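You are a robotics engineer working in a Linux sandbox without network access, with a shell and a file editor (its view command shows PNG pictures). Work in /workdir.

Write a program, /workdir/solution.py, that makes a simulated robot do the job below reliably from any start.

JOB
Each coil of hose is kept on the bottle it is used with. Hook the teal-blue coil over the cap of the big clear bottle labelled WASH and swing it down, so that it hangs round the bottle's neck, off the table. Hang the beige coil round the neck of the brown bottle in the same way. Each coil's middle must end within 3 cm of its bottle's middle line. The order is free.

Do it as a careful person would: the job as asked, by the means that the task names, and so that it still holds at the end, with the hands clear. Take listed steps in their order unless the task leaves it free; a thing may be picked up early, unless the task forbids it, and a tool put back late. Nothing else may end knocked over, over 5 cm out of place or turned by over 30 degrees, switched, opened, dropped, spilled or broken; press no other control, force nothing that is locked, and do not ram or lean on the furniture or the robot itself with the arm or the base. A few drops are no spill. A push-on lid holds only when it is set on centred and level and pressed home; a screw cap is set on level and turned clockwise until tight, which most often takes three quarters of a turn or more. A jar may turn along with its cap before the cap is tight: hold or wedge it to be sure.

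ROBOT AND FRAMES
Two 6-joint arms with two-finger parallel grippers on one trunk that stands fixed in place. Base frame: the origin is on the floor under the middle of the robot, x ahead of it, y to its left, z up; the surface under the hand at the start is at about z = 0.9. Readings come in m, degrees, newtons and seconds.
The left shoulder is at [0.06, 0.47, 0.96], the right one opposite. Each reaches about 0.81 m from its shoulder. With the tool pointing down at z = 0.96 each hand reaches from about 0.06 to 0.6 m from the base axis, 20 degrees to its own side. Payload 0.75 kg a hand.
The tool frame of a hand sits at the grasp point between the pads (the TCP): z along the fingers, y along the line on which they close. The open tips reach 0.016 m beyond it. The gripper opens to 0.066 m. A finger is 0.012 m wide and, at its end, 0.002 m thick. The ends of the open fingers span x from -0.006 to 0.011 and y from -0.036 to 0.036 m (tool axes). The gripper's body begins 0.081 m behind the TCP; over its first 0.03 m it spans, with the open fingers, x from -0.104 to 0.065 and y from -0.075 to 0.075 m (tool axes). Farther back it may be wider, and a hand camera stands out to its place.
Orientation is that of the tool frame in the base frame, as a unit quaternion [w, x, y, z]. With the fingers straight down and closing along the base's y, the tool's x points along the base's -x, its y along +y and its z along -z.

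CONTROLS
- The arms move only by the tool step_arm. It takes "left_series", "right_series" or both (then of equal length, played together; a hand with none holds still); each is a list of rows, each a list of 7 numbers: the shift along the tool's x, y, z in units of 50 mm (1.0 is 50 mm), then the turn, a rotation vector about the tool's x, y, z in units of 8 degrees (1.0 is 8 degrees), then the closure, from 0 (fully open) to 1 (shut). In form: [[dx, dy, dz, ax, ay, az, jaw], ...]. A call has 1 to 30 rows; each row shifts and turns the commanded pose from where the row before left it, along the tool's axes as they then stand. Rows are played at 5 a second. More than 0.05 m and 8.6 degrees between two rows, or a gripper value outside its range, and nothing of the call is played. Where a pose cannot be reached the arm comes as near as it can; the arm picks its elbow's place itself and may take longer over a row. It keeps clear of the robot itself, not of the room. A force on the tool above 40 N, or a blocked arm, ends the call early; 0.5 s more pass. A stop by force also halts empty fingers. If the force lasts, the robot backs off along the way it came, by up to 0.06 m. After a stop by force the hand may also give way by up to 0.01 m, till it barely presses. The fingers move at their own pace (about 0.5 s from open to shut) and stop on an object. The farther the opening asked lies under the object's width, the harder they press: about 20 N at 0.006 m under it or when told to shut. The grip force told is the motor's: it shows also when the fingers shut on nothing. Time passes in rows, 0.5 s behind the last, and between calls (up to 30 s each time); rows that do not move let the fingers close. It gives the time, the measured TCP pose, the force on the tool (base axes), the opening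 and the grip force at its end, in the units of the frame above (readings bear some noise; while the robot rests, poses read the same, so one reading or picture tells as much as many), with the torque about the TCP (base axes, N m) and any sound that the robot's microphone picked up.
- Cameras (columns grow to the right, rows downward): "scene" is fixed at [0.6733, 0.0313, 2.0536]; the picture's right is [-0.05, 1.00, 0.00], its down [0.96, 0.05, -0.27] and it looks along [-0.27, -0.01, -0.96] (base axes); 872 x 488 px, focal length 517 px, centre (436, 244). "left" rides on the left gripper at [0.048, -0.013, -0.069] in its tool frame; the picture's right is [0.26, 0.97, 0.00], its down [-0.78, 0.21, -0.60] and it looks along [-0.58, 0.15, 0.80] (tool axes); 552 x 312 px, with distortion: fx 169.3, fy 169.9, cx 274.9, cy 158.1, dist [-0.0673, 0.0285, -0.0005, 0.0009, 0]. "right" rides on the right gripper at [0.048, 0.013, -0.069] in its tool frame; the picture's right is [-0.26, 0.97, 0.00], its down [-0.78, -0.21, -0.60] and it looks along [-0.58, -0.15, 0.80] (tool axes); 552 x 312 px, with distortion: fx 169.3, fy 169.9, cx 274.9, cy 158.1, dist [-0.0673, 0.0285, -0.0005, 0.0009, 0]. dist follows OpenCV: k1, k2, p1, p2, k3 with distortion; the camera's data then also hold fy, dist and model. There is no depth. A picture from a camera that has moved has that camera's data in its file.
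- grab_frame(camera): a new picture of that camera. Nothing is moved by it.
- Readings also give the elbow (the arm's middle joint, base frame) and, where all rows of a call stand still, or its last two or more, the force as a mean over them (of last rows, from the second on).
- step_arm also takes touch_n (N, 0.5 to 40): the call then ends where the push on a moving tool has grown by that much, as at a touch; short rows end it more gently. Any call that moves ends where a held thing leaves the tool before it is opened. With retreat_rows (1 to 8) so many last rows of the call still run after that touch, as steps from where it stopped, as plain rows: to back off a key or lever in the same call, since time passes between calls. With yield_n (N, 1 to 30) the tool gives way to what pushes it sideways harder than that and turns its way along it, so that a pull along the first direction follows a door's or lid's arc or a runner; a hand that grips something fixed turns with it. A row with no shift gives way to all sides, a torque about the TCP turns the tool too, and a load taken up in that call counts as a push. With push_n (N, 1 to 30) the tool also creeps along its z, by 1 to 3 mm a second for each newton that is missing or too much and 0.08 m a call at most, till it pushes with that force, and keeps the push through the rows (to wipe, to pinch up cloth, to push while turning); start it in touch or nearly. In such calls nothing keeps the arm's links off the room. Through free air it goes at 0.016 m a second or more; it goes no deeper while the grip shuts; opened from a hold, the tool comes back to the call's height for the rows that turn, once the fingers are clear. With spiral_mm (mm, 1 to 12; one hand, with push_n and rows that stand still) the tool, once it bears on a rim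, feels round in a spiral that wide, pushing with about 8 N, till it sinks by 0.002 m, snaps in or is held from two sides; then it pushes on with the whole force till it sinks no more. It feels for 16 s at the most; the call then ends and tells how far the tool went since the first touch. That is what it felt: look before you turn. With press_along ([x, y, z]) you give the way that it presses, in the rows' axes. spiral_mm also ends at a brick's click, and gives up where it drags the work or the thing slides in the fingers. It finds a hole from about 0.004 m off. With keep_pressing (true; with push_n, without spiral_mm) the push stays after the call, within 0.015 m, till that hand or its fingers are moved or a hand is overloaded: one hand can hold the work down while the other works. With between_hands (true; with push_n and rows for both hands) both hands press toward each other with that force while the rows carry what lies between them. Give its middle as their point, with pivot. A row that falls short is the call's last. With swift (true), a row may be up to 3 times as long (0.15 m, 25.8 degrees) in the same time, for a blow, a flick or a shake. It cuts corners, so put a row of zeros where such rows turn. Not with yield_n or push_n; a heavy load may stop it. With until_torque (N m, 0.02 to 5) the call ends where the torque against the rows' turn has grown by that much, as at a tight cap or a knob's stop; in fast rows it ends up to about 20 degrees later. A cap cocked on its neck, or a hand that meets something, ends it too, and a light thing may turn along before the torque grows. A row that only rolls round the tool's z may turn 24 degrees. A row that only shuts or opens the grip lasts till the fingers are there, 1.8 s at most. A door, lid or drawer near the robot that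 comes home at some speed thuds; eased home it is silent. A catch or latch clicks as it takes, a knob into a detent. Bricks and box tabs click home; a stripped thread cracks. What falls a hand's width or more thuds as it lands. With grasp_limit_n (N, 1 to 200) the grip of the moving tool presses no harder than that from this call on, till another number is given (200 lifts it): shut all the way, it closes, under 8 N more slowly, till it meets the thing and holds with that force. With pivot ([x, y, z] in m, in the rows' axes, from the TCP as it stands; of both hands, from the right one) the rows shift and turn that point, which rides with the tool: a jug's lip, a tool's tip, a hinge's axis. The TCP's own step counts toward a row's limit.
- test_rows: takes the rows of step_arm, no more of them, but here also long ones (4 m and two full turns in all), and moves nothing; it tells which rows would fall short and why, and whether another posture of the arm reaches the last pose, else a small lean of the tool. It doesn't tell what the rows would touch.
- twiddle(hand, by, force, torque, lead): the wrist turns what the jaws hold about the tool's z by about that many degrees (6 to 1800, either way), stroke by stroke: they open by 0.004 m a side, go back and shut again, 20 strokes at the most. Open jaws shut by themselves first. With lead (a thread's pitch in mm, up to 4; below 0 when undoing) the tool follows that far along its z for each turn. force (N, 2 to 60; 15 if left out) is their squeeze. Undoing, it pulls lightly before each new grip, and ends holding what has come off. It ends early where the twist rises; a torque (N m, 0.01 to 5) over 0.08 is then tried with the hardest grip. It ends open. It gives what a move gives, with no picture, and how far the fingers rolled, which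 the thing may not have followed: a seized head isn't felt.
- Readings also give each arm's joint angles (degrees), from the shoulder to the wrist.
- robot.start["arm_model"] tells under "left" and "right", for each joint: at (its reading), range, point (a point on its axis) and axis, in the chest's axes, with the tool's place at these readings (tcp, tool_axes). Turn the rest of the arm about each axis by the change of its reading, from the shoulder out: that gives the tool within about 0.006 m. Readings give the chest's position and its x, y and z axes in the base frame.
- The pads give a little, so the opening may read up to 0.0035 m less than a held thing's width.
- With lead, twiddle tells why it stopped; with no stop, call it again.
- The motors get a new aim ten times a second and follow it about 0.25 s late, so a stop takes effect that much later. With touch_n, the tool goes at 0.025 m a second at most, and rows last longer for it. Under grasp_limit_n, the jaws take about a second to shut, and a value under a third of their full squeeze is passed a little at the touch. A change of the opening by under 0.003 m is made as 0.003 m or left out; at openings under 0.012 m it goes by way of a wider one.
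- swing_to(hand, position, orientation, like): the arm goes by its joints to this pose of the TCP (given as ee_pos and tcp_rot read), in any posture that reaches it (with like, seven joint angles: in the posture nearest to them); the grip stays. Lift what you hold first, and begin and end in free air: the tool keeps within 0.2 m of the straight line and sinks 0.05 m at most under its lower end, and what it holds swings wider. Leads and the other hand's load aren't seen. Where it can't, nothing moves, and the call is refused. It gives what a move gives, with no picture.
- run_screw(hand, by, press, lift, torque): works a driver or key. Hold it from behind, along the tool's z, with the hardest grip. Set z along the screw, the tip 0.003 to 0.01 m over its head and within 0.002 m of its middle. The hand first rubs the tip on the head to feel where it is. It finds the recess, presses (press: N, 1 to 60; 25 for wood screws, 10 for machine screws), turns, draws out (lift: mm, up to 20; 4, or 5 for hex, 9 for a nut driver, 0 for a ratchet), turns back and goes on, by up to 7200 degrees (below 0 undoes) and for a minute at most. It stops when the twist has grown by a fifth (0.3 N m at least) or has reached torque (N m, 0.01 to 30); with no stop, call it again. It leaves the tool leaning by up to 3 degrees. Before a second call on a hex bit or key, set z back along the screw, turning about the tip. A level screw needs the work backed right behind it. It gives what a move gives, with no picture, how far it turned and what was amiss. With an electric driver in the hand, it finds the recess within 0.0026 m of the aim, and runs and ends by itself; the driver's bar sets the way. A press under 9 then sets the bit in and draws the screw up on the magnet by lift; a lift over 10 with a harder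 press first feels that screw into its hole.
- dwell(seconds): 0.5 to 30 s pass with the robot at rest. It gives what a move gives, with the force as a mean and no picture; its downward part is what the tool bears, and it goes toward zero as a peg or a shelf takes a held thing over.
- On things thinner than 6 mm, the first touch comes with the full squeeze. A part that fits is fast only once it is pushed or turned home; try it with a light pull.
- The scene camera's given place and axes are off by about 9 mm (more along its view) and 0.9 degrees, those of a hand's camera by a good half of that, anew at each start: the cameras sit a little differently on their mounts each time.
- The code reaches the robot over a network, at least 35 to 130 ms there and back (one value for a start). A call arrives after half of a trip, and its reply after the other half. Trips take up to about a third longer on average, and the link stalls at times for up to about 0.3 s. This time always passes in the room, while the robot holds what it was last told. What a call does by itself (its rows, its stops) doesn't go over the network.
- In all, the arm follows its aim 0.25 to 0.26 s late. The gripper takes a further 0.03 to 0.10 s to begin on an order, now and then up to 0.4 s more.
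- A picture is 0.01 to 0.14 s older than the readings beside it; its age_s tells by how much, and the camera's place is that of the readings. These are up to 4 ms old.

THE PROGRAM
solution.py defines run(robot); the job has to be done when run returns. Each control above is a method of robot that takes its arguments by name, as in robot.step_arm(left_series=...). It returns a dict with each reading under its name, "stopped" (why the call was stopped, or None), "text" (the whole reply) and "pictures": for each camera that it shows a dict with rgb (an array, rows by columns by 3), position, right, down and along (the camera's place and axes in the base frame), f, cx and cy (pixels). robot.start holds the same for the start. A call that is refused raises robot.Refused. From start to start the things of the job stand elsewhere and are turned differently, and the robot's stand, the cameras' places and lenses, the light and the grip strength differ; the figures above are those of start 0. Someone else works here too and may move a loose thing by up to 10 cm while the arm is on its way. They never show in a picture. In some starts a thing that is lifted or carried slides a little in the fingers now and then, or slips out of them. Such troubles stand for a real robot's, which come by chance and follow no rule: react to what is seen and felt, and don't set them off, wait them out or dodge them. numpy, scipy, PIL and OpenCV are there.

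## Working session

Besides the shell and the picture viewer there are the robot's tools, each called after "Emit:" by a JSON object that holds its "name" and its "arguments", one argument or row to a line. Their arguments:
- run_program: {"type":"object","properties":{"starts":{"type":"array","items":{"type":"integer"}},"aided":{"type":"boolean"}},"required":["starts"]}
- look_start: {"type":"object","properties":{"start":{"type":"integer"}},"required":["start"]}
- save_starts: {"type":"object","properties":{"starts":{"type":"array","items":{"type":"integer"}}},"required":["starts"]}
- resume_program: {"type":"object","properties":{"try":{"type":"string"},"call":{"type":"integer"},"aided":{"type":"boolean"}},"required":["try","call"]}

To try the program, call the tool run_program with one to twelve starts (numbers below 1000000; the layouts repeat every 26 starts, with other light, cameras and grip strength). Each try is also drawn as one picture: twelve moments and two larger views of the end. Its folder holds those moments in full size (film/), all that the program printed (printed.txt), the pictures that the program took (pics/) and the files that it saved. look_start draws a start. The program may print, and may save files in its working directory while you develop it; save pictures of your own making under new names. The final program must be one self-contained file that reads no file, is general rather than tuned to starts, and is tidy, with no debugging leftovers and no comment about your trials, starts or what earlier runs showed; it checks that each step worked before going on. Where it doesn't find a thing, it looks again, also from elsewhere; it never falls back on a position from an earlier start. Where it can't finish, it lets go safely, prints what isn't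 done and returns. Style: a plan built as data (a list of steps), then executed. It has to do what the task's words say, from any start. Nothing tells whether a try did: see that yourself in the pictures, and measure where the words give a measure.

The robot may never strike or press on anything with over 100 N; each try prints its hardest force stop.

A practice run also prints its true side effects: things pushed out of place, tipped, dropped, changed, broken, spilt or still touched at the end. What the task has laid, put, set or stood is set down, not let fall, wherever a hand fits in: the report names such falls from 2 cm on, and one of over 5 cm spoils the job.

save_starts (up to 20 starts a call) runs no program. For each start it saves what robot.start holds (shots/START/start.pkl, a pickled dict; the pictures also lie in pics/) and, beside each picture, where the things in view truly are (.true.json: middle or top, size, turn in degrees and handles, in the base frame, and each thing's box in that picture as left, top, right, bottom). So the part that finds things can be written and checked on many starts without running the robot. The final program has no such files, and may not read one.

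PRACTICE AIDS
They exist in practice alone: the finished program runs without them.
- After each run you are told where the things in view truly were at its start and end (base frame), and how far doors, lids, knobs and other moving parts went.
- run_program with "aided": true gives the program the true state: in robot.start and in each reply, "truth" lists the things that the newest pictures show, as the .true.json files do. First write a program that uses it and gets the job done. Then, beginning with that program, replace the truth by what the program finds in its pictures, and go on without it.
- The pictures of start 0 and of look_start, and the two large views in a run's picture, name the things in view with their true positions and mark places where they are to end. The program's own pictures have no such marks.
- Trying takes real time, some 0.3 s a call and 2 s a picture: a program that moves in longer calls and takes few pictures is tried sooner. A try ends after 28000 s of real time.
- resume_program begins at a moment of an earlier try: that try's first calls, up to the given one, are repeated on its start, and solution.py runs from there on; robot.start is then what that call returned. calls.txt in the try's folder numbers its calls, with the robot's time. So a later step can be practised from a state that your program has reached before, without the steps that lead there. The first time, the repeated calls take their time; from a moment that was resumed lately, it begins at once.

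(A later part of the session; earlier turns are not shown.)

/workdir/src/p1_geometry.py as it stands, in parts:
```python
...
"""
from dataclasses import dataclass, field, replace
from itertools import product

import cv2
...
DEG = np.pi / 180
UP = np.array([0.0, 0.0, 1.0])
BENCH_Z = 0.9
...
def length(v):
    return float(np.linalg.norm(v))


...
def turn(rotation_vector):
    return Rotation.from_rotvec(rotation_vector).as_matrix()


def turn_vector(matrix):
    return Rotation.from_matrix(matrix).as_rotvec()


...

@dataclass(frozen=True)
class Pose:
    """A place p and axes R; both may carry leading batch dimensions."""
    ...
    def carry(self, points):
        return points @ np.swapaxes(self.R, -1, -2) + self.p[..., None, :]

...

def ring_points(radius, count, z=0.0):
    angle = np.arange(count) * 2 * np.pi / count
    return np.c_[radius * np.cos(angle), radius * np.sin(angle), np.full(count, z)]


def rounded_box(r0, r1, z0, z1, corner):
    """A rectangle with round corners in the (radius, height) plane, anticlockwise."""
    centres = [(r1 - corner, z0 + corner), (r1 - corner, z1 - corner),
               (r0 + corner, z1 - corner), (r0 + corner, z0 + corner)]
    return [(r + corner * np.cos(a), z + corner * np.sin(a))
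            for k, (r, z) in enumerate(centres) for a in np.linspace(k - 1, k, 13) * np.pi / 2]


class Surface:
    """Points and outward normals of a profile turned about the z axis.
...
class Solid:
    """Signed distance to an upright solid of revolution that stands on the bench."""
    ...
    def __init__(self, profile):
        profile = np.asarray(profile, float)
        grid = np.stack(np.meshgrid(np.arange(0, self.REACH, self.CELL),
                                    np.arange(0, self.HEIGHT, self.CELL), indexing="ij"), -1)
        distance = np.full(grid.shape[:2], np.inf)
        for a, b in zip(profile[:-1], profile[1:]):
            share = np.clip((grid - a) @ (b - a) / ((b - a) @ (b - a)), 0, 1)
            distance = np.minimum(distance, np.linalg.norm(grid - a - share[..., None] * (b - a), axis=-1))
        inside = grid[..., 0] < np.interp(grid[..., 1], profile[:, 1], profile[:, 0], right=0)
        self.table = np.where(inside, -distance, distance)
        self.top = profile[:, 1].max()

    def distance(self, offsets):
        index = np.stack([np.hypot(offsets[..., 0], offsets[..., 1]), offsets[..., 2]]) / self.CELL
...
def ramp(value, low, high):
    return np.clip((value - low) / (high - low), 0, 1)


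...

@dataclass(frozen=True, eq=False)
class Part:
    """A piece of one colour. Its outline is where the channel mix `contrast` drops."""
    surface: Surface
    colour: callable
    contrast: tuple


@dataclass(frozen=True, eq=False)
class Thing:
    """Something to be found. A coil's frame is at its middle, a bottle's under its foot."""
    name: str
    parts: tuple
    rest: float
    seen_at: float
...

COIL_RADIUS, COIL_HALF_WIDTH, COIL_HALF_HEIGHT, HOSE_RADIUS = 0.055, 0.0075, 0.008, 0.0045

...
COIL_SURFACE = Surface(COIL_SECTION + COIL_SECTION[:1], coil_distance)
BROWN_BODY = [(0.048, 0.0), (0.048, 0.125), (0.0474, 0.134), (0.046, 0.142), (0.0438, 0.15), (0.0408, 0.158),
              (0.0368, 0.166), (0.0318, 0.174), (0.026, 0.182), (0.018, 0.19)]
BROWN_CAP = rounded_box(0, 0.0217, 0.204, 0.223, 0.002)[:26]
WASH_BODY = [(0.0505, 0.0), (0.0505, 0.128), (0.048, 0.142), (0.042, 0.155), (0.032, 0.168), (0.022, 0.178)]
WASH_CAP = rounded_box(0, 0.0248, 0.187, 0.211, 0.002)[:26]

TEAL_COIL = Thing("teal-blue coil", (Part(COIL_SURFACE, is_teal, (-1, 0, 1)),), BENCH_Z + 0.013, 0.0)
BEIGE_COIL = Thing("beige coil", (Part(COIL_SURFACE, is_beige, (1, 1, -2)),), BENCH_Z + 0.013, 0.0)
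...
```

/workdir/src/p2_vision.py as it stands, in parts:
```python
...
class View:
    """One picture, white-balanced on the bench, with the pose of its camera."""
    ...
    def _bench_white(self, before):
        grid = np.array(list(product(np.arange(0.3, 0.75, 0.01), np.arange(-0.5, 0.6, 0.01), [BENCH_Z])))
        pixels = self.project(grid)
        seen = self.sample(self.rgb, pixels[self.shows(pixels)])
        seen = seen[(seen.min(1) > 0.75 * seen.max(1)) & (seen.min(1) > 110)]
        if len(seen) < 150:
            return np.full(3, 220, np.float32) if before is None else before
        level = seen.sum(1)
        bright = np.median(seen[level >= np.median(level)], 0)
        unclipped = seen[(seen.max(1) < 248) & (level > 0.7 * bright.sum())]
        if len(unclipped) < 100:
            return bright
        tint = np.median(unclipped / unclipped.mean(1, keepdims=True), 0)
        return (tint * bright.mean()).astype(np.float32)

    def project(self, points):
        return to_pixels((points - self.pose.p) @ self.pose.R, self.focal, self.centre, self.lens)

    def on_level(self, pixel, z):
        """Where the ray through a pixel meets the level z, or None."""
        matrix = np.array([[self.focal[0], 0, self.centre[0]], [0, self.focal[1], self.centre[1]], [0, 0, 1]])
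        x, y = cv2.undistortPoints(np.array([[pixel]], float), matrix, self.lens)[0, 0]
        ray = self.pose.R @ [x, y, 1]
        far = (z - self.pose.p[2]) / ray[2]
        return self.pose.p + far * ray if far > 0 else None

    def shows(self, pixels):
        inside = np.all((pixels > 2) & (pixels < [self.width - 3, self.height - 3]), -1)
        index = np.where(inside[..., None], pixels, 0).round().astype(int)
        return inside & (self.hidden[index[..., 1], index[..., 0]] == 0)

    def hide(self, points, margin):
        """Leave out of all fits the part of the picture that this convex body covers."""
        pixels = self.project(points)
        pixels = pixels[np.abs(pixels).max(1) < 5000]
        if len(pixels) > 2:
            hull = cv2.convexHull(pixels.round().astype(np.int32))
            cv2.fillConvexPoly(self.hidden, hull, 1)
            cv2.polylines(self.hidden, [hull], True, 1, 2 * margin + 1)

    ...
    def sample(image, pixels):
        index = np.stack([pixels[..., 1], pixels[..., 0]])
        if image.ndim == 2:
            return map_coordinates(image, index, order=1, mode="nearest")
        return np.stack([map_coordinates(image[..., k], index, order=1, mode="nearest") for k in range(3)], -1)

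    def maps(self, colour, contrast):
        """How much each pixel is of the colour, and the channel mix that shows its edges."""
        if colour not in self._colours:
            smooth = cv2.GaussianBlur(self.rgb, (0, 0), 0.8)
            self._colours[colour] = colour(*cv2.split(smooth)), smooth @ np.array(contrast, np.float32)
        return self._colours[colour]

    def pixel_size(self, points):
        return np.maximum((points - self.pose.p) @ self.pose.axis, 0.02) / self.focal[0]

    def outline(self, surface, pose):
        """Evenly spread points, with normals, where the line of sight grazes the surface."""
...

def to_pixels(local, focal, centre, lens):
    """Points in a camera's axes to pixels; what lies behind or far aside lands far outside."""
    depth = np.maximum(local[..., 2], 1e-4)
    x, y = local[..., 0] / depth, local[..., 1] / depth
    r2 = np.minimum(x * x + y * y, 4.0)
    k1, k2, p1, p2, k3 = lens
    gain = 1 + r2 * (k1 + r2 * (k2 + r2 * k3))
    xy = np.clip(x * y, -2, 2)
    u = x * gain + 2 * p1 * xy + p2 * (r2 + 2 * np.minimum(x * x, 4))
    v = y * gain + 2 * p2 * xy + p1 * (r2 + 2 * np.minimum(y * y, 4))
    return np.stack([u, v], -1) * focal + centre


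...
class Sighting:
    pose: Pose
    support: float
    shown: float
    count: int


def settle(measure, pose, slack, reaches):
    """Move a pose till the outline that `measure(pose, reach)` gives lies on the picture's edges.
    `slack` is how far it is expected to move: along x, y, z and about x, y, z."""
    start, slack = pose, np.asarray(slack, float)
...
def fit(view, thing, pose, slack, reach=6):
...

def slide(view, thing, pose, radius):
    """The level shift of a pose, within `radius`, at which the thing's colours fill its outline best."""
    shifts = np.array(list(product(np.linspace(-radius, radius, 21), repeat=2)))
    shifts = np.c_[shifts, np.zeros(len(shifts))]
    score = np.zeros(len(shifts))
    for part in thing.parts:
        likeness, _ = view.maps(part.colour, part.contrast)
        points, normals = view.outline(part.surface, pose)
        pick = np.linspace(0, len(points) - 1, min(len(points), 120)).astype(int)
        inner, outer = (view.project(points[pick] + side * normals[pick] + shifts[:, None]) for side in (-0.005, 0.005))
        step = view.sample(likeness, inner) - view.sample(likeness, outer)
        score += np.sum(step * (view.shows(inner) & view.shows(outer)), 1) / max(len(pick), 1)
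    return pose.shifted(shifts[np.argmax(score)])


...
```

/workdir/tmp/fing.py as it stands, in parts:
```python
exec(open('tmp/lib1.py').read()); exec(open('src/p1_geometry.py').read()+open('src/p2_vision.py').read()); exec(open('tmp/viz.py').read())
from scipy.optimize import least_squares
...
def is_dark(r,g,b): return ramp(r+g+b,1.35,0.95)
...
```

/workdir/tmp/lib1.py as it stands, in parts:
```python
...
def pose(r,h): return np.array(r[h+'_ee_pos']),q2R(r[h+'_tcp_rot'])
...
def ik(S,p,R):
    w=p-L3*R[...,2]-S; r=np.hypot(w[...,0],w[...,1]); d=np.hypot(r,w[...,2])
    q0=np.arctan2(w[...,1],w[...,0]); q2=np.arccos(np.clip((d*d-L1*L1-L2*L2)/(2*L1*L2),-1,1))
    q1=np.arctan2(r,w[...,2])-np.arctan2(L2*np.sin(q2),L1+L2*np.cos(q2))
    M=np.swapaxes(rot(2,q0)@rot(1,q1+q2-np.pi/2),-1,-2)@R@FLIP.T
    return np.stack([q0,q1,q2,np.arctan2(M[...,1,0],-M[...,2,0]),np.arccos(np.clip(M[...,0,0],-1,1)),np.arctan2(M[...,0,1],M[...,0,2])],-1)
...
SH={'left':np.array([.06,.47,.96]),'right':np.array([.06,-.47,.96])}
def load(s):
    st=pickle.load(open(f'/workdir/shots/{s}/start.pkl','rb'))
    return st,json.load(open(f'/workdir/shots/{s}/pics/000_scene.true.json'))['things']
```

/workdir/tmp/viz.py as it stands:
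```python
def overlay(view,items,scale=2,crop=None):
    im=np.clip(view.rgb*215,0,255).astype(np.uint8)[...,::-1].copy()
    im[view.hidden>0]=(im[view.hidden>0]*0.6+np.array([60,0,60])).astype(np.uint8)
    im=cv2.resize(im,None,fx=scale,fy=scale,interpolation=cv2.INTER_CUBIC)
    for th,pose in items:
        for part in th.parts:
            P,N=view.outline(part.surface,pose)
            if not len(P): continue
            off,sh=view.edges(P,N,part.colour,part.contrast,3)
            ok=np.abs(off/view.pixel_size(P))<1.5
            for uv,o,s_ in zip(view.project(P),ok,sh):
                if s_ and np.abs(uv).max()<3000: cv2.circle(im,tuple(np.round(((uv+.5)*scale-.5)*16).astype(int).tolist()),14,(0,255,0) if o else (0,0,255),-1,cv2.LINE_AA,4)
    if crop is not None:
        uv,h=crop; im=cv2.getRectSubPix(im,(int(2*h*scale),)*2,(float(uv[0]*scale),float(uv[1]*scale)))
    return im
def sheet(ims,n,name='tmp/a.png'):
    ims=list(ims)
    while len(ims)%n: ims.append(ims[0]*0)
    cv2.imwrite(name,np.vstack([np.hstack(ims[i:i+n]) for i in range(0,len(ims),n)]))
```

```bash
cd /workdir && cat > tmp/t.py <<'E'
exec(open('tmp/lib1.py').read())
for s in range(26):
    st,T=load(s)
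    o=[]
    for h in('left','right'):
        q=np.radians((np.delete(st[h+'_joint angles'],2)+[0,11.2,-11.25,0,0,0])*[-1,1,1,-1,1,-1]); p,R=pose(st,h)
        o.append(st['arm_model'][h]['point'][1])
    print(s,st['chest position'],o,np.round(np.degrees(ik(SH[h],p,R)-q),1),np.round(st['pictures']['scene']['position'],2),[ (t['name'][:5],t['centre'][:2]) for t in T if t['name'] in('tied hose coil','media bottle','reagent bottle')])
E
python tmp/t.py | cut -c1-300; cat runs/006_start5/printed.txt | cut -c1-200 | grep -v snap | head -30
```

```text
0 [0.0, -0.0001, 0.96] [[0.06, 0.47, 0.0], [0.06, -0.47, 0.0]] [ 0.2  0.1  0.1  0.  -0.1  0.1] [0.67 0.03 2.05] [('tied ', [0.692, 0.076]), ('media', [0.37, -0.04]), ('tied ', [0.535, -0.319]), ('reage', [0.398, -0.209])]
1 [0.0, 0.0001, 0.9601] [[0.06, 0.47, 0.0], [0.06, -0.47, 0.0]] [-0.1  0.  -0.1  0.2  0.  -0.2] [ 0.7  -0.28  2.01] [('tied ', [0.678, 0.167]), ('media', [0.422, 0.094]), ('tied ', [0.543, -0.144]), ('reage', [0.407, -0.063])]
2 [0.0, 0.0001, 0.9599] [[0.06, 0.47, 0.0], [0.06, -0.47, 0.0]] [-0.1  0.1  0.1  0.2 -0.   0.2] [ 0.57 -0.06  2.04] [('tied ', [0.614, 0.189]), ('media', [0.295, 0.13]), ('tied ', [0.47, -0.266]), ('reage', [0.32, -0.186])]
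3 [0.0001, 0.0001, 0.9601] [[0.06, 0.47, 0.0], [0.06, -0.47, 0.0]] [-0.1 -0.   0.1  0.2 -0.1  0.3] [ 0.64 -0.06  2.06] [('tied ', [0.645, 0.189]), ('media', [0.452, 0.184]), ('tied ', [0.558, -0.239]), ('reage', [0.434, 0.004])]
4 [0.0001, 0.0001, 0.9601] [[0.06, 0.47, 0.0], [0.06, -0.47, 0.0]] [-0.2  0.1  0.1  0.  -0.1  0.3] [0.38 0.09 2.06] [('tied ', [0.609, 0.238]), ('media', [0.349, 0.085]), ('tied ', [0.494, -0.187]), ('reage', [0.348, -0.172])]
5 [0.0, -0.0001, 0.96] [[0.06, 0.47, 0.0], [0.06, -0.47, 0.0]] [-0.1 -0.  -0.   0.2  0.   0.4] [ 0.57 -0.02  2.03] [('tied ', [0.514, 0.201]), ('media', [0.344, 0.111]), ('tied ', [0.445, -0.228]), ('reage', [0.422, -0.064])]
6 [-0.0, -0.0001, 0.96] [[0.06, 0.47, 0.0], [0.06, -0.47, 0.0]] [ 0.2  0.   0.1 -0.2 -0.   0.3] [0.73 0.03 2.03] [('tied ', [0.61, 0.12]), ('media', [0.433, 0.259]), ('tied ', [0.477, -0.175]), ('reage', [0.44, -0.017])]
7 [-0.0003, -0.0002, 0.9601] [[0.06, 0.47, 0.0], [0.06, -0.47, 0.0]] [-0.  -0.   0.   0.2  0.   0.3] [0.03 0.14 1.98] [('tied ', [0.582, 0.19]), ('media', [0.33, 0.123]), ('tied ', [0.488, -0.071]), ('reage', [0.343, -0.194])]
8 [0.0, -0.0001, 0.96] [[0.06, 0.47, 0.0], [0.06, -0.47, 0.0]] [ 0.1  0.  -0.  -0.2 -0.  -0.3] [ 0.32 -0.1   2.05] [('tied ', [0.524, 0.097]), ('media', [0.314, 0.094]), ('tied ', [0.444, -0.265]), ('reage', [0.353, -0.088])]
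9 [0.0, -0.0, 0.9601] [[0.06, 0.47, 0.0], [0.06, -0.47, 0.0]] [ 0.   0.   0.   0.  -0.   0.2] [ 0.22 -0.11  2.04] [('tied ', [0.51, 0.14]), ('media', [0.364, 0.118]), ('tied ', [0.419, -0.279]), ('reage', [0.31, -0.108])]
10 [-0.0001, -0.0, 0.9602] [[0.06, 0.47, 0.0], [0.06, -0.47, 0.0]] [-0.   0.   0.1 -0.2 -0.   0.4] [0.32 0.07 2.05] [('tied ', [0.604, 0.156]), ('media', [0.301, 0.162]), ('tied ', [0.42, -0.26]), ('reage', [0.375, -0.1])]
11 [0.0, -0.0, 0.96] [[0.06, 0.47, 0.0], [0.06, -0.47, 0.0]] [ 0.   0.   0.   0.2 -0.  -0.2] [0.75 0.17 2.02] [('tied ', [0.651, 0.192]), ('media', [0.502, 0.292]), ('tied ', [0.58, -0.164]), ('reage', [0.441, 0.012])]
12 [-0.0001, -0.0, 0.96] [[0.06, 0.47, 0.0], [0.06, -0.47, 0.0]] [-0.   0.1  0.   0.   0.1  0.1] [0.64 0.14 2.01] [('tied ', [0.522, 0.278]), ('media', [0.407, 0.125]), ('tied ', [0.524, -0.199]), ('reage', [0.441, -0.051])]
13 [-0.0, 0.0001, 0.96] [[0.06, 0.47, 0.0], [0.06, -0.47, 0.0]] [-0.  -0.   0.1 -0.1 -0.1  0.2] [0.7  0.03 1.99] [('tied ', [0.557, 0.148]), ('media', [0.315, 0.204]), ('tied ', [0.476, -0.236]), ('reage', [0.317, -0.075])]
14 [-0.0, 0.0001, 0.96] [[0.06, 0.47, 0.0], [0.06, -0.47, 0.0]] [-0.   0.1  0.  -0.2  0.   0. ] [ 0.68 -0.01  2.01] [('tied ', [0.566, 0.132]), ('media', [0.375, 0.159]), ('tied ', [0.469, -0.238]), ('reage', [0.478, -0.036])]
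15 [0.0001, 0.0, 0.9601] [[0.06, 0.47, 0.0], [0.06, -0.47, 0.0]] [ 0.1 -0.   0.1 -0.2 -0.1  0.4] [ 0.63 -0.16  2.05] [('tied ', [0.63, 0.138]), ('media', [0.459, 0.033]), ('tied ', [0.464, -0.316]), ('reage', [0.458, -0.141])]
16 [0.0001, 0.0, 0.9601] [[0.06, 0.47, 0.0], [0.06, -0.47, 0.0]] [-0.   0.1 -0.1  0.2  0.   0.4] [0.06 0.03 2.01] [('tied ', [0.612, 0.183]), ('media', [0.348, 0.135]), ('tied ', [0.357, -0.211]), ('reage', [0.318, -0.04])]
17 [0.0, 0.0001, 0.9599] [[0.06, 0.47, 0.0], [0.06, -0.47, 0.0]] [-0.  -0.   0.  -0.1 -0.  -0.6] [ 0.67 -0.06  2.02] [('tied ', [0.565, -0.037]), ('media', [0.376, 0.017]), ('tied ', [0.55, -0.27]), ('reage', [0.394, -0.271])]
18 [0.0, 0.0001, 0.96] [[0.06, 0.47, 0.0], [0.06, -0.47, 0.0]] [-0.  -0.   0.1  0.   0.1  0.3] [ 0.44 -0.19  2.03] [('tied ', [0.514, 0.073]), ('media', [0.352, 0.099]), ('tied ', [0.375, -0.214]), ('reage', [0.37, -0.07])]
19 [-0.0001, 0.0, 0.9599] [[0.06, 0.47, 0.0], [0.06, -0.47, 0.0]] [-0.1 -0.  -0.   0.2 -0.1 -0.3] [ 0.6  -0.03  2.01] [('tied ', [0.528, 0.195]), ('media', [0.297, 0.112]), ('tied ', [0.395, -0.247]), ('reage', [0.298, -0.057])]
20 [-0.0, -0.0, 0.96] [[0.06, 0.47, 0.0], [0.06, -0.47, 0.0]] [ 0.   0.1 -0.1 -0.2 -0.  -0.4] [0.73 0.06 2.  ] [('tied ', [0.573, 0.111]), ('media', [0.366, 0.039]), ('tied ', [0.518, -0.283]), ('reage', [0.346, -0.119])]
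21 [-0.0, -0.0, 0.9601] [[0.06, 0.47, 0.0], [0.06, -0.47, 0.0]] [-0.  -0.   0.1  0.2  0.   0. ] [0.64 0.16 1.99] [('tied ', [0.393, 0.182]), ('media', [0.381, 0.022]), ('tied ', [0.502, -0.252]), ('reage', [0.336, -0.17])]
22 [-0.0, -0.0001, 0.96] [[0.06, 0.47, 0.0], [0.06, -0.47, 0.0]] [ 0.  -0.   0.   0.2 -0.  -0.4] [0.05 0.13 1.99] [('tied ', [0.555, 0.169]), ('media', [0.367, 0.135]), ('tied ', [0.499, -0.21]), ('reage', [0.461, -0.062])]
23 [-0.0002, 0.0, 0.9599] [[0.06, 0.47, 0.0], [0.06, -0.47, 0.0]] [-0.  -0.   0.1 -0.2 -0.1  0.2] [ 0.36 -0.01  2.07] [('tied ', [0.661, 0.157]), ('media', [0.421, 0.105]), ('tied ', [0.524, -0.298]), ('reage', [0.558, -0.131])]
24 [-0.0001, -0.0001, 0.9599] [[0.06, 0.47, 0.0], [0.06, -0.47, 0.0]] [ 0.1 -0.   0.  -0.2 -0.  -0.4] [ 0.65 -0.2   2.03] [('tied ', [0.643, 0.13]), ('media', [0.417, 0.143]), ('tied ', [0.521, -0.199]), ('reage', [0.438, -0.042])]
25 [-0.0001, -0.0001, 0.9601] [[0.06, 0.47, 0.0], [0.06, -0.47, 0.0]] [ 0.  -0.   0.1 -0.2 -0.1  0.3] [0.09 0.11 2.04] [('tied ', [0.513, 0.117]), ('media', [0.335, 0.055]), ('tied ', [0.469, -0.3]), ('reage', [0.305, -0.197])]
left t 3.9 at [0.4684 0.2302 1.137 ] err [-0.9  2.7  0. ] [ 0.2 -0.1  1.6] None F [-14.0, 9.5, -8.7] gap 0.043 0.0 ['left hand out of reach, approached as far as the arm can: row 16 (row 16: joint 5 a
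left t 5.5 at [0.4691 0.2299 0.9502] err [-0.2  2.4 -6.8] [0.7 0.7 1.2] None F [13.2, -6.8, 3.2] gap 0.043 0.2 []
left t 6.3 at [0.4668 0.2292 0.9508] err [ -2.6   4.1 -13. ] [1.  1.1 0.9] None F [-7.3, 5.3, -6.8] gap 0.043 0.0 []
left t 7.0 at [0.4692 0.2274 0.9613] err [-2.7  4.  -8.7] [0.8 0.7 0.9] None F [-11.3, 7.4, -6.9] gap 0.043 0.1 []
left t 8.4 at [0.4686 0.2281 0.9209] err [-0.7  0.6  3.9] [-0.1 -0.6  0.9] None F [2.7, -2.2, 5.8] gap 0.043 0.0 []
left t 9.2 at [0.4698 0.2278 0.9166] err [-0.1  0.9  3.5] [-0.  -0.7  0.9] None F [3.5, -1.6, 6.9] gap 0.043 0.2 []
left t 10.6 at [0.4695 0.2279 0.9154] err [-0.4  1.   2.3] [ 0.  -0.5  0.6] None F [-8.7, 5.4, 1.1] gap 0.0163 24.6 []
left t 12.0 at [0.4655 0.2301 0.9445] err [ -3.8   2.6 -22.5] [1.6 2.1 0.9] None F [-1.6, 1.1, -10.2] gap 0.0144 25.0 []
left t 13.7 at [0.4686 0.2276 1.1376] err [ -0.7   0.1 -24.4] [ 0.  -0.5  0.9] None F [-13.6, 7.3, -11.0] gap 0.0143 24.7 ['left hand out of reach, approached as far as the arm can: row 5 (row 5: join
left t 15.3 at [0.3157 0.1467 1.1242] err [  4.   -5.1 -37.8] [1.9 0.4 1.1] None F [15.6, -19.6, 12.8] gap 0.0143 24.7 []
left t 16.1 at [0.3063 0.156  1.1706] err [ -1.5  -0.9 -29.2] [ 0.7 -0.6  0.9] None F [-12.4, 16.4, -18.5] gap 0.0143 25.0 []
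left t 16.8 at [0.3104 0.1518 1.1675] err [ -2.8  -0.8 -23.7] [ 0.2 -0.9  1.1] None F [-2.4, 2.6, 1.3] gap 0.0143 25.2 []
left t 18.7 at [0.311  0.1424 1.0745] err [  3.3  -3.4 -38. ] [1.7 0.2 0.9] None F [14.4, -17.7, 9.2] gap 0.0143 25.0 []
left t 19.4 at [0.3062 0.147  1.1094] err [  1.7  -2.2 -41.1] [1.8 0.3 0.9] None F [-3.1, 3.6, -9.9] gap 0.0143 25.2 []
left t 21.1 at [0.3092 0.1441 1.0528] err [  1.5  -1.7 -34.7] [1.4 0.  0.9] None F [11.6, -13.4, 6.8] gap 0.0143 25.2 []
left t 21.8 at [0.3066 0.1464 1.0841] err [  0.3  -1.1 -38.1] [1.7 0.1 0.9] None F [-4.0, 6.2, -10.2] gap 0.0143 24.5 []
left t 23.2 at [0.3084 0.1437 1.0384] err [  0.7  -2.1 -34.1] [1.4 0.  0.8] None F [10.9, -14.4, 5.8] gap 0.0143 25.0 []
left t 24.0 at [0.3065 0.1461 1.0652] err [ -0.6  -1.8 -41.4] [1.9 0.4 0.9] None F [-2.1, 2.0, -10.8] gap 0.0143 25.5 []
left t 25.4 at [0.3071 0.1461 1.0683] err [  0.   -1.8 -38.3] [1.8 0.4 0.9] None F [-3.8, 2.5, -9.6] gap 0.0263 0.0 ['heard: thud']
left t 27.0 at [0.3049 0.1485 1.1194] err [ -2.2   0.6 -27.2] [ 0.5 -0.4  1.1] None F [-10.4, 15.9, -13.6] gap 0.0263 0.0 []
left t 28.2 at [0.3048 0.1477 1.1804] err [ -2.3  -0.2 -26.2] [ 0.3 -0.5  1.2] None F [-14.5, 19.6, -21.1] gap 0.0263 0.0 []
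left t 32.4 at [0.2962 0.4679 1.1714] err [ -3.8  -2.1 -28.6] [-0.1  0.3  0.5] None F [12.9, -1.2, 12.0] gap 0.0263 0.0 []
right t 36.2 at [ 0.3943 -0.2609  1.1382] err [-2.3 -2.5 -2.8] [-1.   0.4 -0.6] None F [-10.3, -7.4, -9.7] gap 0.043 0.0 []
right t 37.8 at [ 0.3813 -0.2683  0.9624] err [1.7 0.8 6.8] [-0.  -0.7  0.1] None F [0.9, 3.0, 6.1] gap 0.043 0.0 []
right t 38.6 at [ 0.3795 -0.2696  0.9542] err [1.5 0.3 5.3] [-0.  -0.7  0.1] None F [1.1, 1.8, 7.8] gap 0.043 0.0 []
right t 39.8 at [ 0.3916 -0.2622  0.9278] err [-5.  -3.8  6.8] [-0.3 -0.4  0. ] None F [-26.2, -15.9, 18.1] gap 0.0445 3.2 []
right t 40.7 at [ 0.3958 -0.2593  0.9281] err [-5.8 -4.6 13.9] [-0.1 -0.8  0.3] stopped in row 1 (right hand): the force on the tool passed its limit at 40 N (the readings are from after the stop); th
right t 41.5 at [ 0.3972 -0.2584  0.928 ] err [-5.1 -4.6 20.9] [ 0.6 -1.4  0.3] None F [0.1, 0.7, 14.3] gap 0.0433 0.9 ['stops so far: 1, the hardest at 40 N']
right t 42.9 at [ 0.3975 -0.2583  0.9276] err [-4.8 -4.5 20.5] [ 0.6 -1.5  0.1] None F [-0.1, -0.4, 9.5] gap 0.0241 24.6 ['stops so far: 1, the hardest at 40 N']
right t 44.5 at [ 0.3862 -0.2651  0.972 ] err [-10.4  -6.7   1. ] [-0.9  0.8  0.1] None F [-1.5, 0.7, -11.3] gap 0.0185 25.1 ['stops so far: 1, the hardest at 40 N']
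```

```bash
cd /workdir && python - <<'E'
s=open('src/p1_geometry.py').read()
s=s.replace('''from dataclasses import dataclass, field, replace
from itertools import product
''','''from collections import Counter
from copy import copy
from dataclasses import dataclass, field
from itertools import product
''')
s=s.replace('''def ring_points(''','''def grid(*axes):
    """All combinations of the given values, one to a row."""
    return np.array(list(product(*axes)), float)


def between(a, b, count):
    """`count` evenly spaced poses from just after a up to b."""
    share = np.linspace(0, 1, count + 1)[1:, None]
    return Pose(a.p + share * (b.p - a.p), turn(share * turn_vector(b.R @ a.R.T)) @ a.R)


def ring_points(''')
s=s.replace('''        grid = np.stack(np.meshgrid(np.arange(0, self.REACH, self.CELL),
                                    np.arange(0, self.HEIGHT, self.CELL), indexing="ij"), -1)
        distance = np.full(grid.shape[:2], np.inf)
        for a, b in zip(profile[:-1], profile[1:]):
            share = np.clip((grid - a) @ (b - a) / ((b - a) @ (b - a)), 0, 1)
            distance = np.minimum(distance, np.linalg.norm(grid - a - share[..., None] * (b - a), axis=-1))
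        inside = grid[..., 0] < np.interp(grid[..., 1], profile[:, 1], profile[:, 0], right=0)
        self.table = np.where(inside, -distance, distance)
        self.top = profile[:, 1].max()

    def distance(self, offsets):''','''        cells = np.stack(np.mgrid[0:self.REACH:self.CELL, 0:self.HEIGHT:self.CELL], -1)
        distance = np.full(cells.shape[:2], np.inf)
        for a, b in zip(profile[:-1], profile[1:]):
            share = np.clip((cells - a) @ (b - a) / ((b - a) @ (b - a)), 0, 1)
            distance = np.minimum(distance, np.linalg.norm(cells - a - share[..., None] * (b - a), axis=-1))
        inside = cells[..., 0] < np.interp(cells[..., 1], profile[:, 1], profile[:, 0], right=0)
        self.table = np.where(inside, -distance, distance)

    def __call__(self, offsets):''')
a=s.index('@dataclass(frozen=True, eq=False)\nclass Thing'); b=s.index('COIL_RADIUS, COIL_HALF_WIDTH')
s=s[:a]+'''@dataclass(frozen=True, eq=False)
class Thing:
    """Something to be found. A coil's frame is at its middle, a bottle's under its foot."""
    name: str
    parts: tuple
    distance: callable      # from points in its own frame to its skin
    marks: np.ndarray       # points that a camera has to see to measure it
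    rest: float             # height of its frame when it is on the bench
    seen_at: float = 0.0    # height of its coloured patch in its own frame
    top: float = 0.0
    seat: float = 0.0       # height at which a coil comes to rest on its shoulder


'''+s[b:]
a=s.index('TEAL_COIL = Thing')
s=s[:a]+'''COIL_LINE = ring_points(COIL_RADIUS, 24)
COIL_REST = 0.013

TEAL_COIL = Thing("teal-blue coil", (Part(COIL_SURFACE, is_teal, (-1, 0, 1)),),
                  coil_distance, COIL_LINE, BENCH_Z + COIL_REST)
BEIGE_COIL = Thing("beige coil", (Part(COIL_SURFACE, is_beige, (1, 1, -2)),),
                   coil_distance, COIL_LINE, BENCH_Z + COIL_REST)
WASH_BOTTLE = Thing("WASH bottle", (Part(Surface(WASH_CAP), is_blue, (-1, 0, 1)),),
                    Solid(WASH_BODY + [(0.022, 0.186), (0.0255, 0.187), (0.0255, 0.211), (0, 0.2111)]),
                    ring_points(0.026, 16, 0.205), BENCH_Z, seen_at=0.205, top=0.211, seat=0.158)
BROWN_BOTTLE = Thing("brown bottle", (Part(Surface(BROWN_BODY), is_brown, (1, -1.5, -0.5)),
                                      Part(Surface(BROWN_CAP), is_black, (-2, 1.5, 0))),
                     Solid(BROWN_BODY + [(0.017, 0.203), (0.022, 0.204), (0.022, 0.223), (0, 0.2231)]),
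                     ring_points(0.023, 16, 0.218), BENCH_Z, seen_at=0.14, top=0.223, seat=0.156)
COILS, BOTTLES = (TEAL_COIL, BEIGE_COIL), (WASH_BOTTLE, BROWN_BOTTLE)
PAIRS = tuple(zip(COILS, BOTTLES))


'''
s=s.replace('''@dataclass(frozen=True, eq=False)
class Part:''','''def is_dark(r, g, b):
    return ramp(r + g + b, 1.35, 0.95)


@dataclass(frozen=True, eq=False)
class Part:''')
open('src/p1_geometry.py','w').write(s)

s=open('src/p2_vision.py').read()
s=s.replace('''        grid = np.array(list(product(np.arange(0.3, 0.75, 0.01), np.arange(-0.5, 0.6, 0.01), [BENCH_Z])))
        pixels = self.project(grid)
''','''        pixels = self.project(grid(np.arange(0.3, 0.75, 0.01), np.arange(-0.5, 0.6, 0.01), [BENCH_Z]))
''')
s=s.replace('''    def project(self, points):
        return to_pixels((points - self.pose.p) @ self.pose.R, self.focal, self.centre, self.lens)
''','''    def project(self, points):
        """Points to pixels; what lies behind the camera or far aside lands far outside the picture."""
        local = (points - self.pose.p) @ self.pose.R
        depth = np.maximum(local[..., 2], 1e-4)
        x, y = local[..., 0] / depth, local[..., 1] / depth
        r2, xy = np.minimum(x * x + y * y, 4.0), np.clip(x * y, -2, 2)
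        k1, k2, p1, p2, k3 = self.lens
        gain = 1 + r2 * (k1 + r2 * (k2 + r2 * k3))
        u = x * gain + 2 * p1 * xy + p2 * (r2 + 2 * np.minimum(x * x, 4))
        v = y * gain + 2 * p2 * xy + p1 * (r2 + 2 * np.minimum(y * y, 4))
        return np.stack([u, v], -1) * self.focal + self.centre
''')
a=s.index('def to_pixels'); b=s.index('@dataclass\nclass Sighting')
s=s[:a]+s[b:]
s=s.replace('''    def hide(self,''','''    def share_shown(self, points):
        return self.shows(self.project(points)).mean(-1)

    def hide(self,''')
s=s.replace('''    pose: Pose
    support: float
    shown: float
    count: int
''','''    pose: Pose
    support: float      # share of the outline in view that lies on edges of the picture
    shown: float        # share of the outline that is in view
    count: int

    @property
    def score(self):
        return self.support * np.sqrt(self.shown) * min(self.count / 20, 1)
''')
a=s.index('def slide(')
s=s[:a]+'''def filling(view, colour, contrast, points, normals, moves, depth):
    """For each move of an outline: by how much more the colour shows inside it than outside."""
    likeness, _ = view.maps(colour, contrast)
    pick = np.linspace(0, len(points) - 1, min(len(points), 120)).astype(int)
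    inner, outer = (view.project(moves.carry(points[pick] + side * normals[pick])) for side in (-depth, depth))
    step = view.sample(likeness, inner) - view.sample(likeness, outer)
    return np.sum(step * (view.shows(inner) & view.shows(outer)), 1) / max(len(pick), 1)


def best_move(view, thing, pose, moves):
    score = sum(filling(view, part.colour, part.contrast, *view.outline(part.surface, pose), moves, 0.005)
                for part in thing.parts)
    return moves[np.argmax(score)] @ pose


def shifts(xs, ys, zs):
    places = grid(xs, ys, zs)
    return Pose(places, np.tile(np.eye(3), (len(places), 1, 1)))


def seek(view, thing, pose, radius, slack):
    """Fit the thing where its colours fill its outline best, within `radius` of a pose."""
    span = np.linspace(-radius, radius, 21)
    return fit(view, thing, best_move(view, thing, pose, shifts(span, span, [0])), slack)


def patches(view, thing):
    """Poses on the bench for the largest patches of the thing's colour."""
    part = thing.parts[0]
    mask = ((view.maps(part.colour, part.contrast)[0] > 0.5) & (view.hidden == 0)).astype(np.uint8)
    if thing in BOTTLES:
        mask = cv2.morphologyEx(mask, cv2.MORPH_OPEN, np.ones((5, 5), np.uint8))
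    _, _, stats, centres = cv2.connectedComponentsWithStats(mask)
    poses = []
    for area, centre in sorted(zip(stats[1:, cv2.CC_STAT_AREA], map(tuple, centres[1:])), reverse=True):
        place = view.on_level(centre, thing.rest + thing.seen_at)
        if place is not None and 0.15 < place[0] < 0.9 and abs(place[1]) < 0.9:
            if 2e-4 < area * view.pixel_size(place) ** 2 < 0.05:
                poses.append(Pose(np.r_[place[:2], thing.rest]))
    return poses[:8]


'''
open('src/p2_vision.py','w').write(s)
E
cat > tmp/t.py <<'E'
exec(open('tmp/lib1.py').read()); exec(open('src/p1_geometry.py').read()+open('src/p2_vision.py').read()); exec(open('tmp/viz.py').read())
import time
t0=time.time()
res={th:[] for th in COILS+BOTTLES}
for s in range(40):
    st,T=load(s); v=View(st['pictures']['scene'])
    cs=sorted([t for t in T if 'coil' in t['name']],key=lambda t:-t['centre'][1])+[[t for t in T if t['name']==n][0] for n in('media bottle','reagent bottle')]
    for th,c in zip(COILS+BOTTLES,cs):
        F=[seek(v,th,p,0.05,[.01,.01,.002,.001,.001,.001]) for p in patches(v,th)]
        good=[f.score for f in F if length(f.pose.p[:2]-c['centre'][:2])<0.06]; bad=[f.score for f in F if length(f.pose.p[:2]-c['centre'][:2])>=0.06]
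        res[th].append((max(good,default=0),max(bad,default=0)))
for th,r in res.items():
    r=np.array(r); print(th.name,np.round(np.sort(r[:,0])[:8],2),np.argsort(r[:,0])[:8],np.round(np.sort(r[:,1])[-5:],2),np.argsort(r[:,1])[-5:])
print(time.time()-t0)
E
python tmp/t.py
```

```text
teal-blue coil [0.76 0.85 0.9  0.9  0.91 0.91 0.92 0.93] [25  0 39 13 38 16 18  8] [0.09 0.12 0.14 0.15 0.2 ] [35 38  9 22 34]
beige coil [0.91 0.92 0.92 0.93 0.93 0.93 0.94 0.94] [14 13  3 29  0 10 35  5] [0.2  0.22 0.23 0.24 0.25] [31  8  2 23 37]
WASH bottle [0.81 0.83 0.88 0.89 0.89 0.9  0.91 0.92] [36 12 16  7  5 25 34 22] [0.   0.   0.   0.08 0.15] [35 38 39  9 31]
brown bottle [0.35 0.46 0.51 0.52 0.53 0.57 0.61 0.61] [20 13 19 21 28 11  1 17] [0.23 0.24 0.24 0.25 0.26] [35  7  4  1 36]
20.678766012191772
```

```bash
cd /workdir && cat > tmp/t.py <<'E'
exec(open('tmp/lib1.py').read()); exec(open('src/p1_geometry.py').read()+open('src/p2_vision.py').read()); exec(open('tmp/viz.py').read())
ims=[]
th=BROWN_BOTTLE
for s in (20,13,19,21,28,11,1,17,7,25):
    st,T=load(s); v=View(st['pictures']['scene'])
    c=[t for t in T if t['name']=='reagent bottle'][0]
    F=[seek(v,th,p,0.05,[.01,.01,.002,.001,.001,.001]) for p in patches(v,th)]
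    f=max(F,key=lambda f:f.score); print(s,f.score,f.pose.p[:2]-c['centre'][:2])
    ims.append(overlay(v,[(th,f.pose)],4,(v.project(f.pose.p+.15*UP),45)))
sheet(ims,5)
E
python tmp/t.py
```

```text
20 0.35106382978723405 [-0.0232856  -0.01624706]
13 0.45555555555555555 [0.00135123 0.00575754]
19 0.5145631067961165 [ 0.00562173 -0.00534127]
21 0.5241935483870968 [-0.01191823  0.00042749]
28 0.5263157894736842 [-0.01008477  0.00233625]
11 0.5742574257425742 [-0.02304007  0.01636118]
1 0.6057692307692307 [-5.71135498e-03  9.25236631e-05]
17 0.6071428571428571 [0.00857847 0.0161345 ]
7 0.6693548387096774 [ 0.01141568 -0.00330589]
25 0.788135593220339 [0.01285731 0.00245452]
```

View /workdir/tmp/a.png

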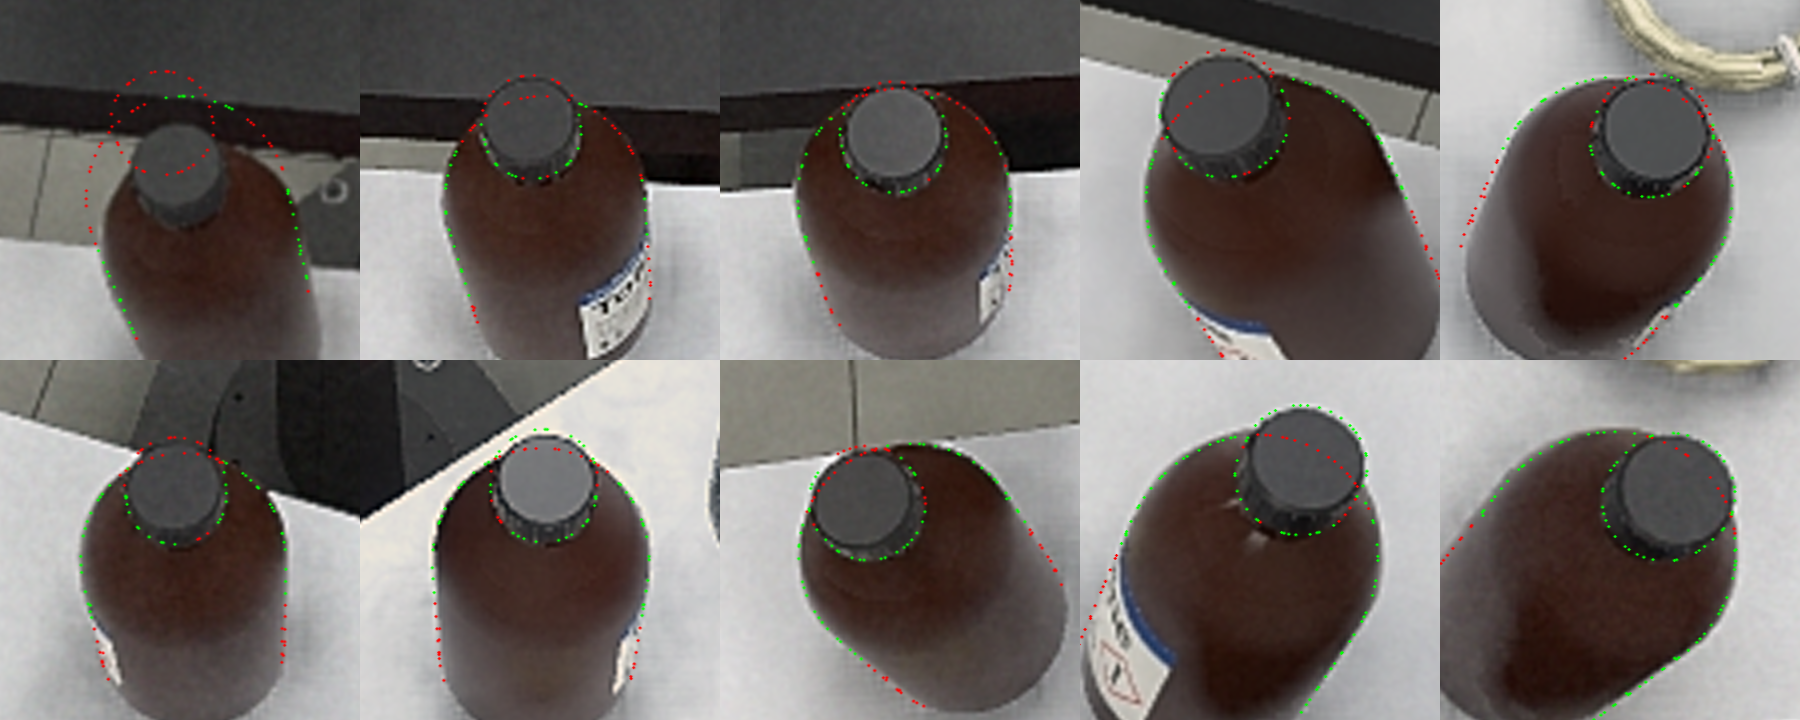

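```bash
cd /workdir && python - <<'E'
s=open('src/p1_geometry.py').read()
a=s.index('BROWN_BODY = ['); b=s.index('COIL_LINE =')
s=s[:a]+'''BROWN_SHOULDER = [(0.048, 0.1), (0.048, 0.125), (0.0474, 0.134), (0.046, 0.142), (0.0438, 0.15), (0.0408, 0.158),
                  (0.0368, 0.166), (0.0318, 0.174), (0.026, 0.182), (0.018, 0.19)]
BROWN_CAP = rounded_box(0, 0.0217, 0.204, 0.223, 0.002)[:26]
BROWN_SOLID = Solid([(0.048, 0.0), *BROWN_SHOULDER, (0.017, 0.203), (0.0217, 0.204), (0.0217, 0.223), (0, 0.2231)])
WASH_CAP = rounded_box(0, 0.0248, 0.187, 0.211, 0.002)[:26]
WASH_SOLID = Solid([(0.0505, 0.0), (0.0505, 0.128), (0.048, 0.142), (0.042, 0.155), (0.032, 0.168), (0.022, 0.178),
                    (0.022, 0.186), (0.0255, 0.187), (0.0255, 0.211), (0, 0.2111)])
'''+s[b:]
a=s.index('WASH_BOTTLE = Thing'); b=s.index('COILS, BOTTLES')
s=s[:a]+'''WASH_BOTTLE = Thing("WASH bottle", (Part(Surface(WASH_CAP), is_blue, (-1, 0, 1)),),
                    WASH_SOLID, ring_points(0.026, 16, 0.205), BENCH_Z, seen_at=0.205, top=0.211, seat=0.158)
BROWN_BOTTLE = Thing("brown bottle", (Part(Surface(BROWN_SHOULDER, BROWN_SOLID), is_brown, (1, -1.5, -0.5)),
                                      Part(Surface(BROWN_CAP), is_black, (-2, 1.5, 0))),
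                     BROWN_SOLID, ring_points(0.023, 16, 0.218), BENCH_Z, seen_at=0.14, top=0.223, seat=0.156)
'''+s[b:]
open('src/p1_geometry.py','w').write(s)
E
cat >> tmp/t.py <<'E'
st,T=load(20); v=View(st['pictures']['scene']); c=[t for t in T if t['name']=='reagent bottle'][0]; print([np.round(p.p[:2]-c['centre'][:2],3) for p in patches(v,th)])
L=pickle.load(open('runs/006_start5/log.pkl','rb')); L5=pickle.load(open('runs/005_start5/log.pkl','rb'))
ims2=[]
for e,th,xy in [(L[i],BROWN_BOTTLE,(.4215,-.064)) for i in (19,21,23,26)]+[(L5[5],BROWN_BOTTLE,(.4215,-.064))]+[(L[i],WASH_BOTTLE,(.344,.111)) for i in (5,7,8)]+[(L5[4],WASH_BOTTLE,(.344,.111))]:
    v=View(e['pic']); f=seek(v,th,Pose(np.r_[xy,.9]),.03,[.01,.01,.01,.03,.03,.001]); print(np.round((f.pose.p+f.pose.axis*.2-np.r_[xy,1.1])*1000,1),np.round(f.pose.axis/DEG,1),f.support,f.count)
    ims2.append(overlay(v,[(th,f.pose)],1.15))
sheet(ims2,3,'tmp/b.png')
E
python tmp/t.py
```

```text
20 0.6714285714285714 [-0.00065119 -0.00491024]
13 0.5671641791044776 [0.00264133 0.00591736]
19 0.6710526315789473 [ 0.00570655 -0.00544408]
21 0.7831325301204819 [-0.01193703  0.00040626]
28 0.7126436781609196 [-0.01037072  0.00183854]
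11 0.7638888888888888 [-0.02268485  0.01646597]
1 0.810126582278481 [-0.00578562  0.00016405]
17 0.8354430379746836 [0.00838898 0.01602873]
7 0.9090909090909091 [ 0.01113922 -0.00323016]
25 0.9325842696629213 [0.01268998 0.00241851]
[array([-0.021,  0.069]), array([-0.06 , -0.047])]
[ 1.7 -0.3  4. ] [-0.2 -0.8 57.3] 0.391304347826087 54
[ 3.2 -2.4  6.4] [ 0.5 -1.6 57.3] 0.30409356725146197 52
[18.6 23.3 -2.2] [ 0.1 -0.3 57.3] 0.09497206703910614 17
[ 2.5 -2.   7.6] [ 0.3 -1.3 57.3] 0.7851239669421488 95
[ 1.5 -5.9 -4.4] [ 1.8 -1.1 57.3] 0.5932203389830508 70
[-18. -21.   0.] [ 0.   0.  57.3] 0.0 0
[-30.6  15.1   0.2] [-0.1 -0.5 57.3] 0.16666666666666666 18
[-17.3  27.9   1.8] [ 0.4 -0.1 57.3] 0.13157894736842105 20
[-10.    1.5 -10.4] [ 0.1 -0.6 57.3] 0.9705882352941176 33
```

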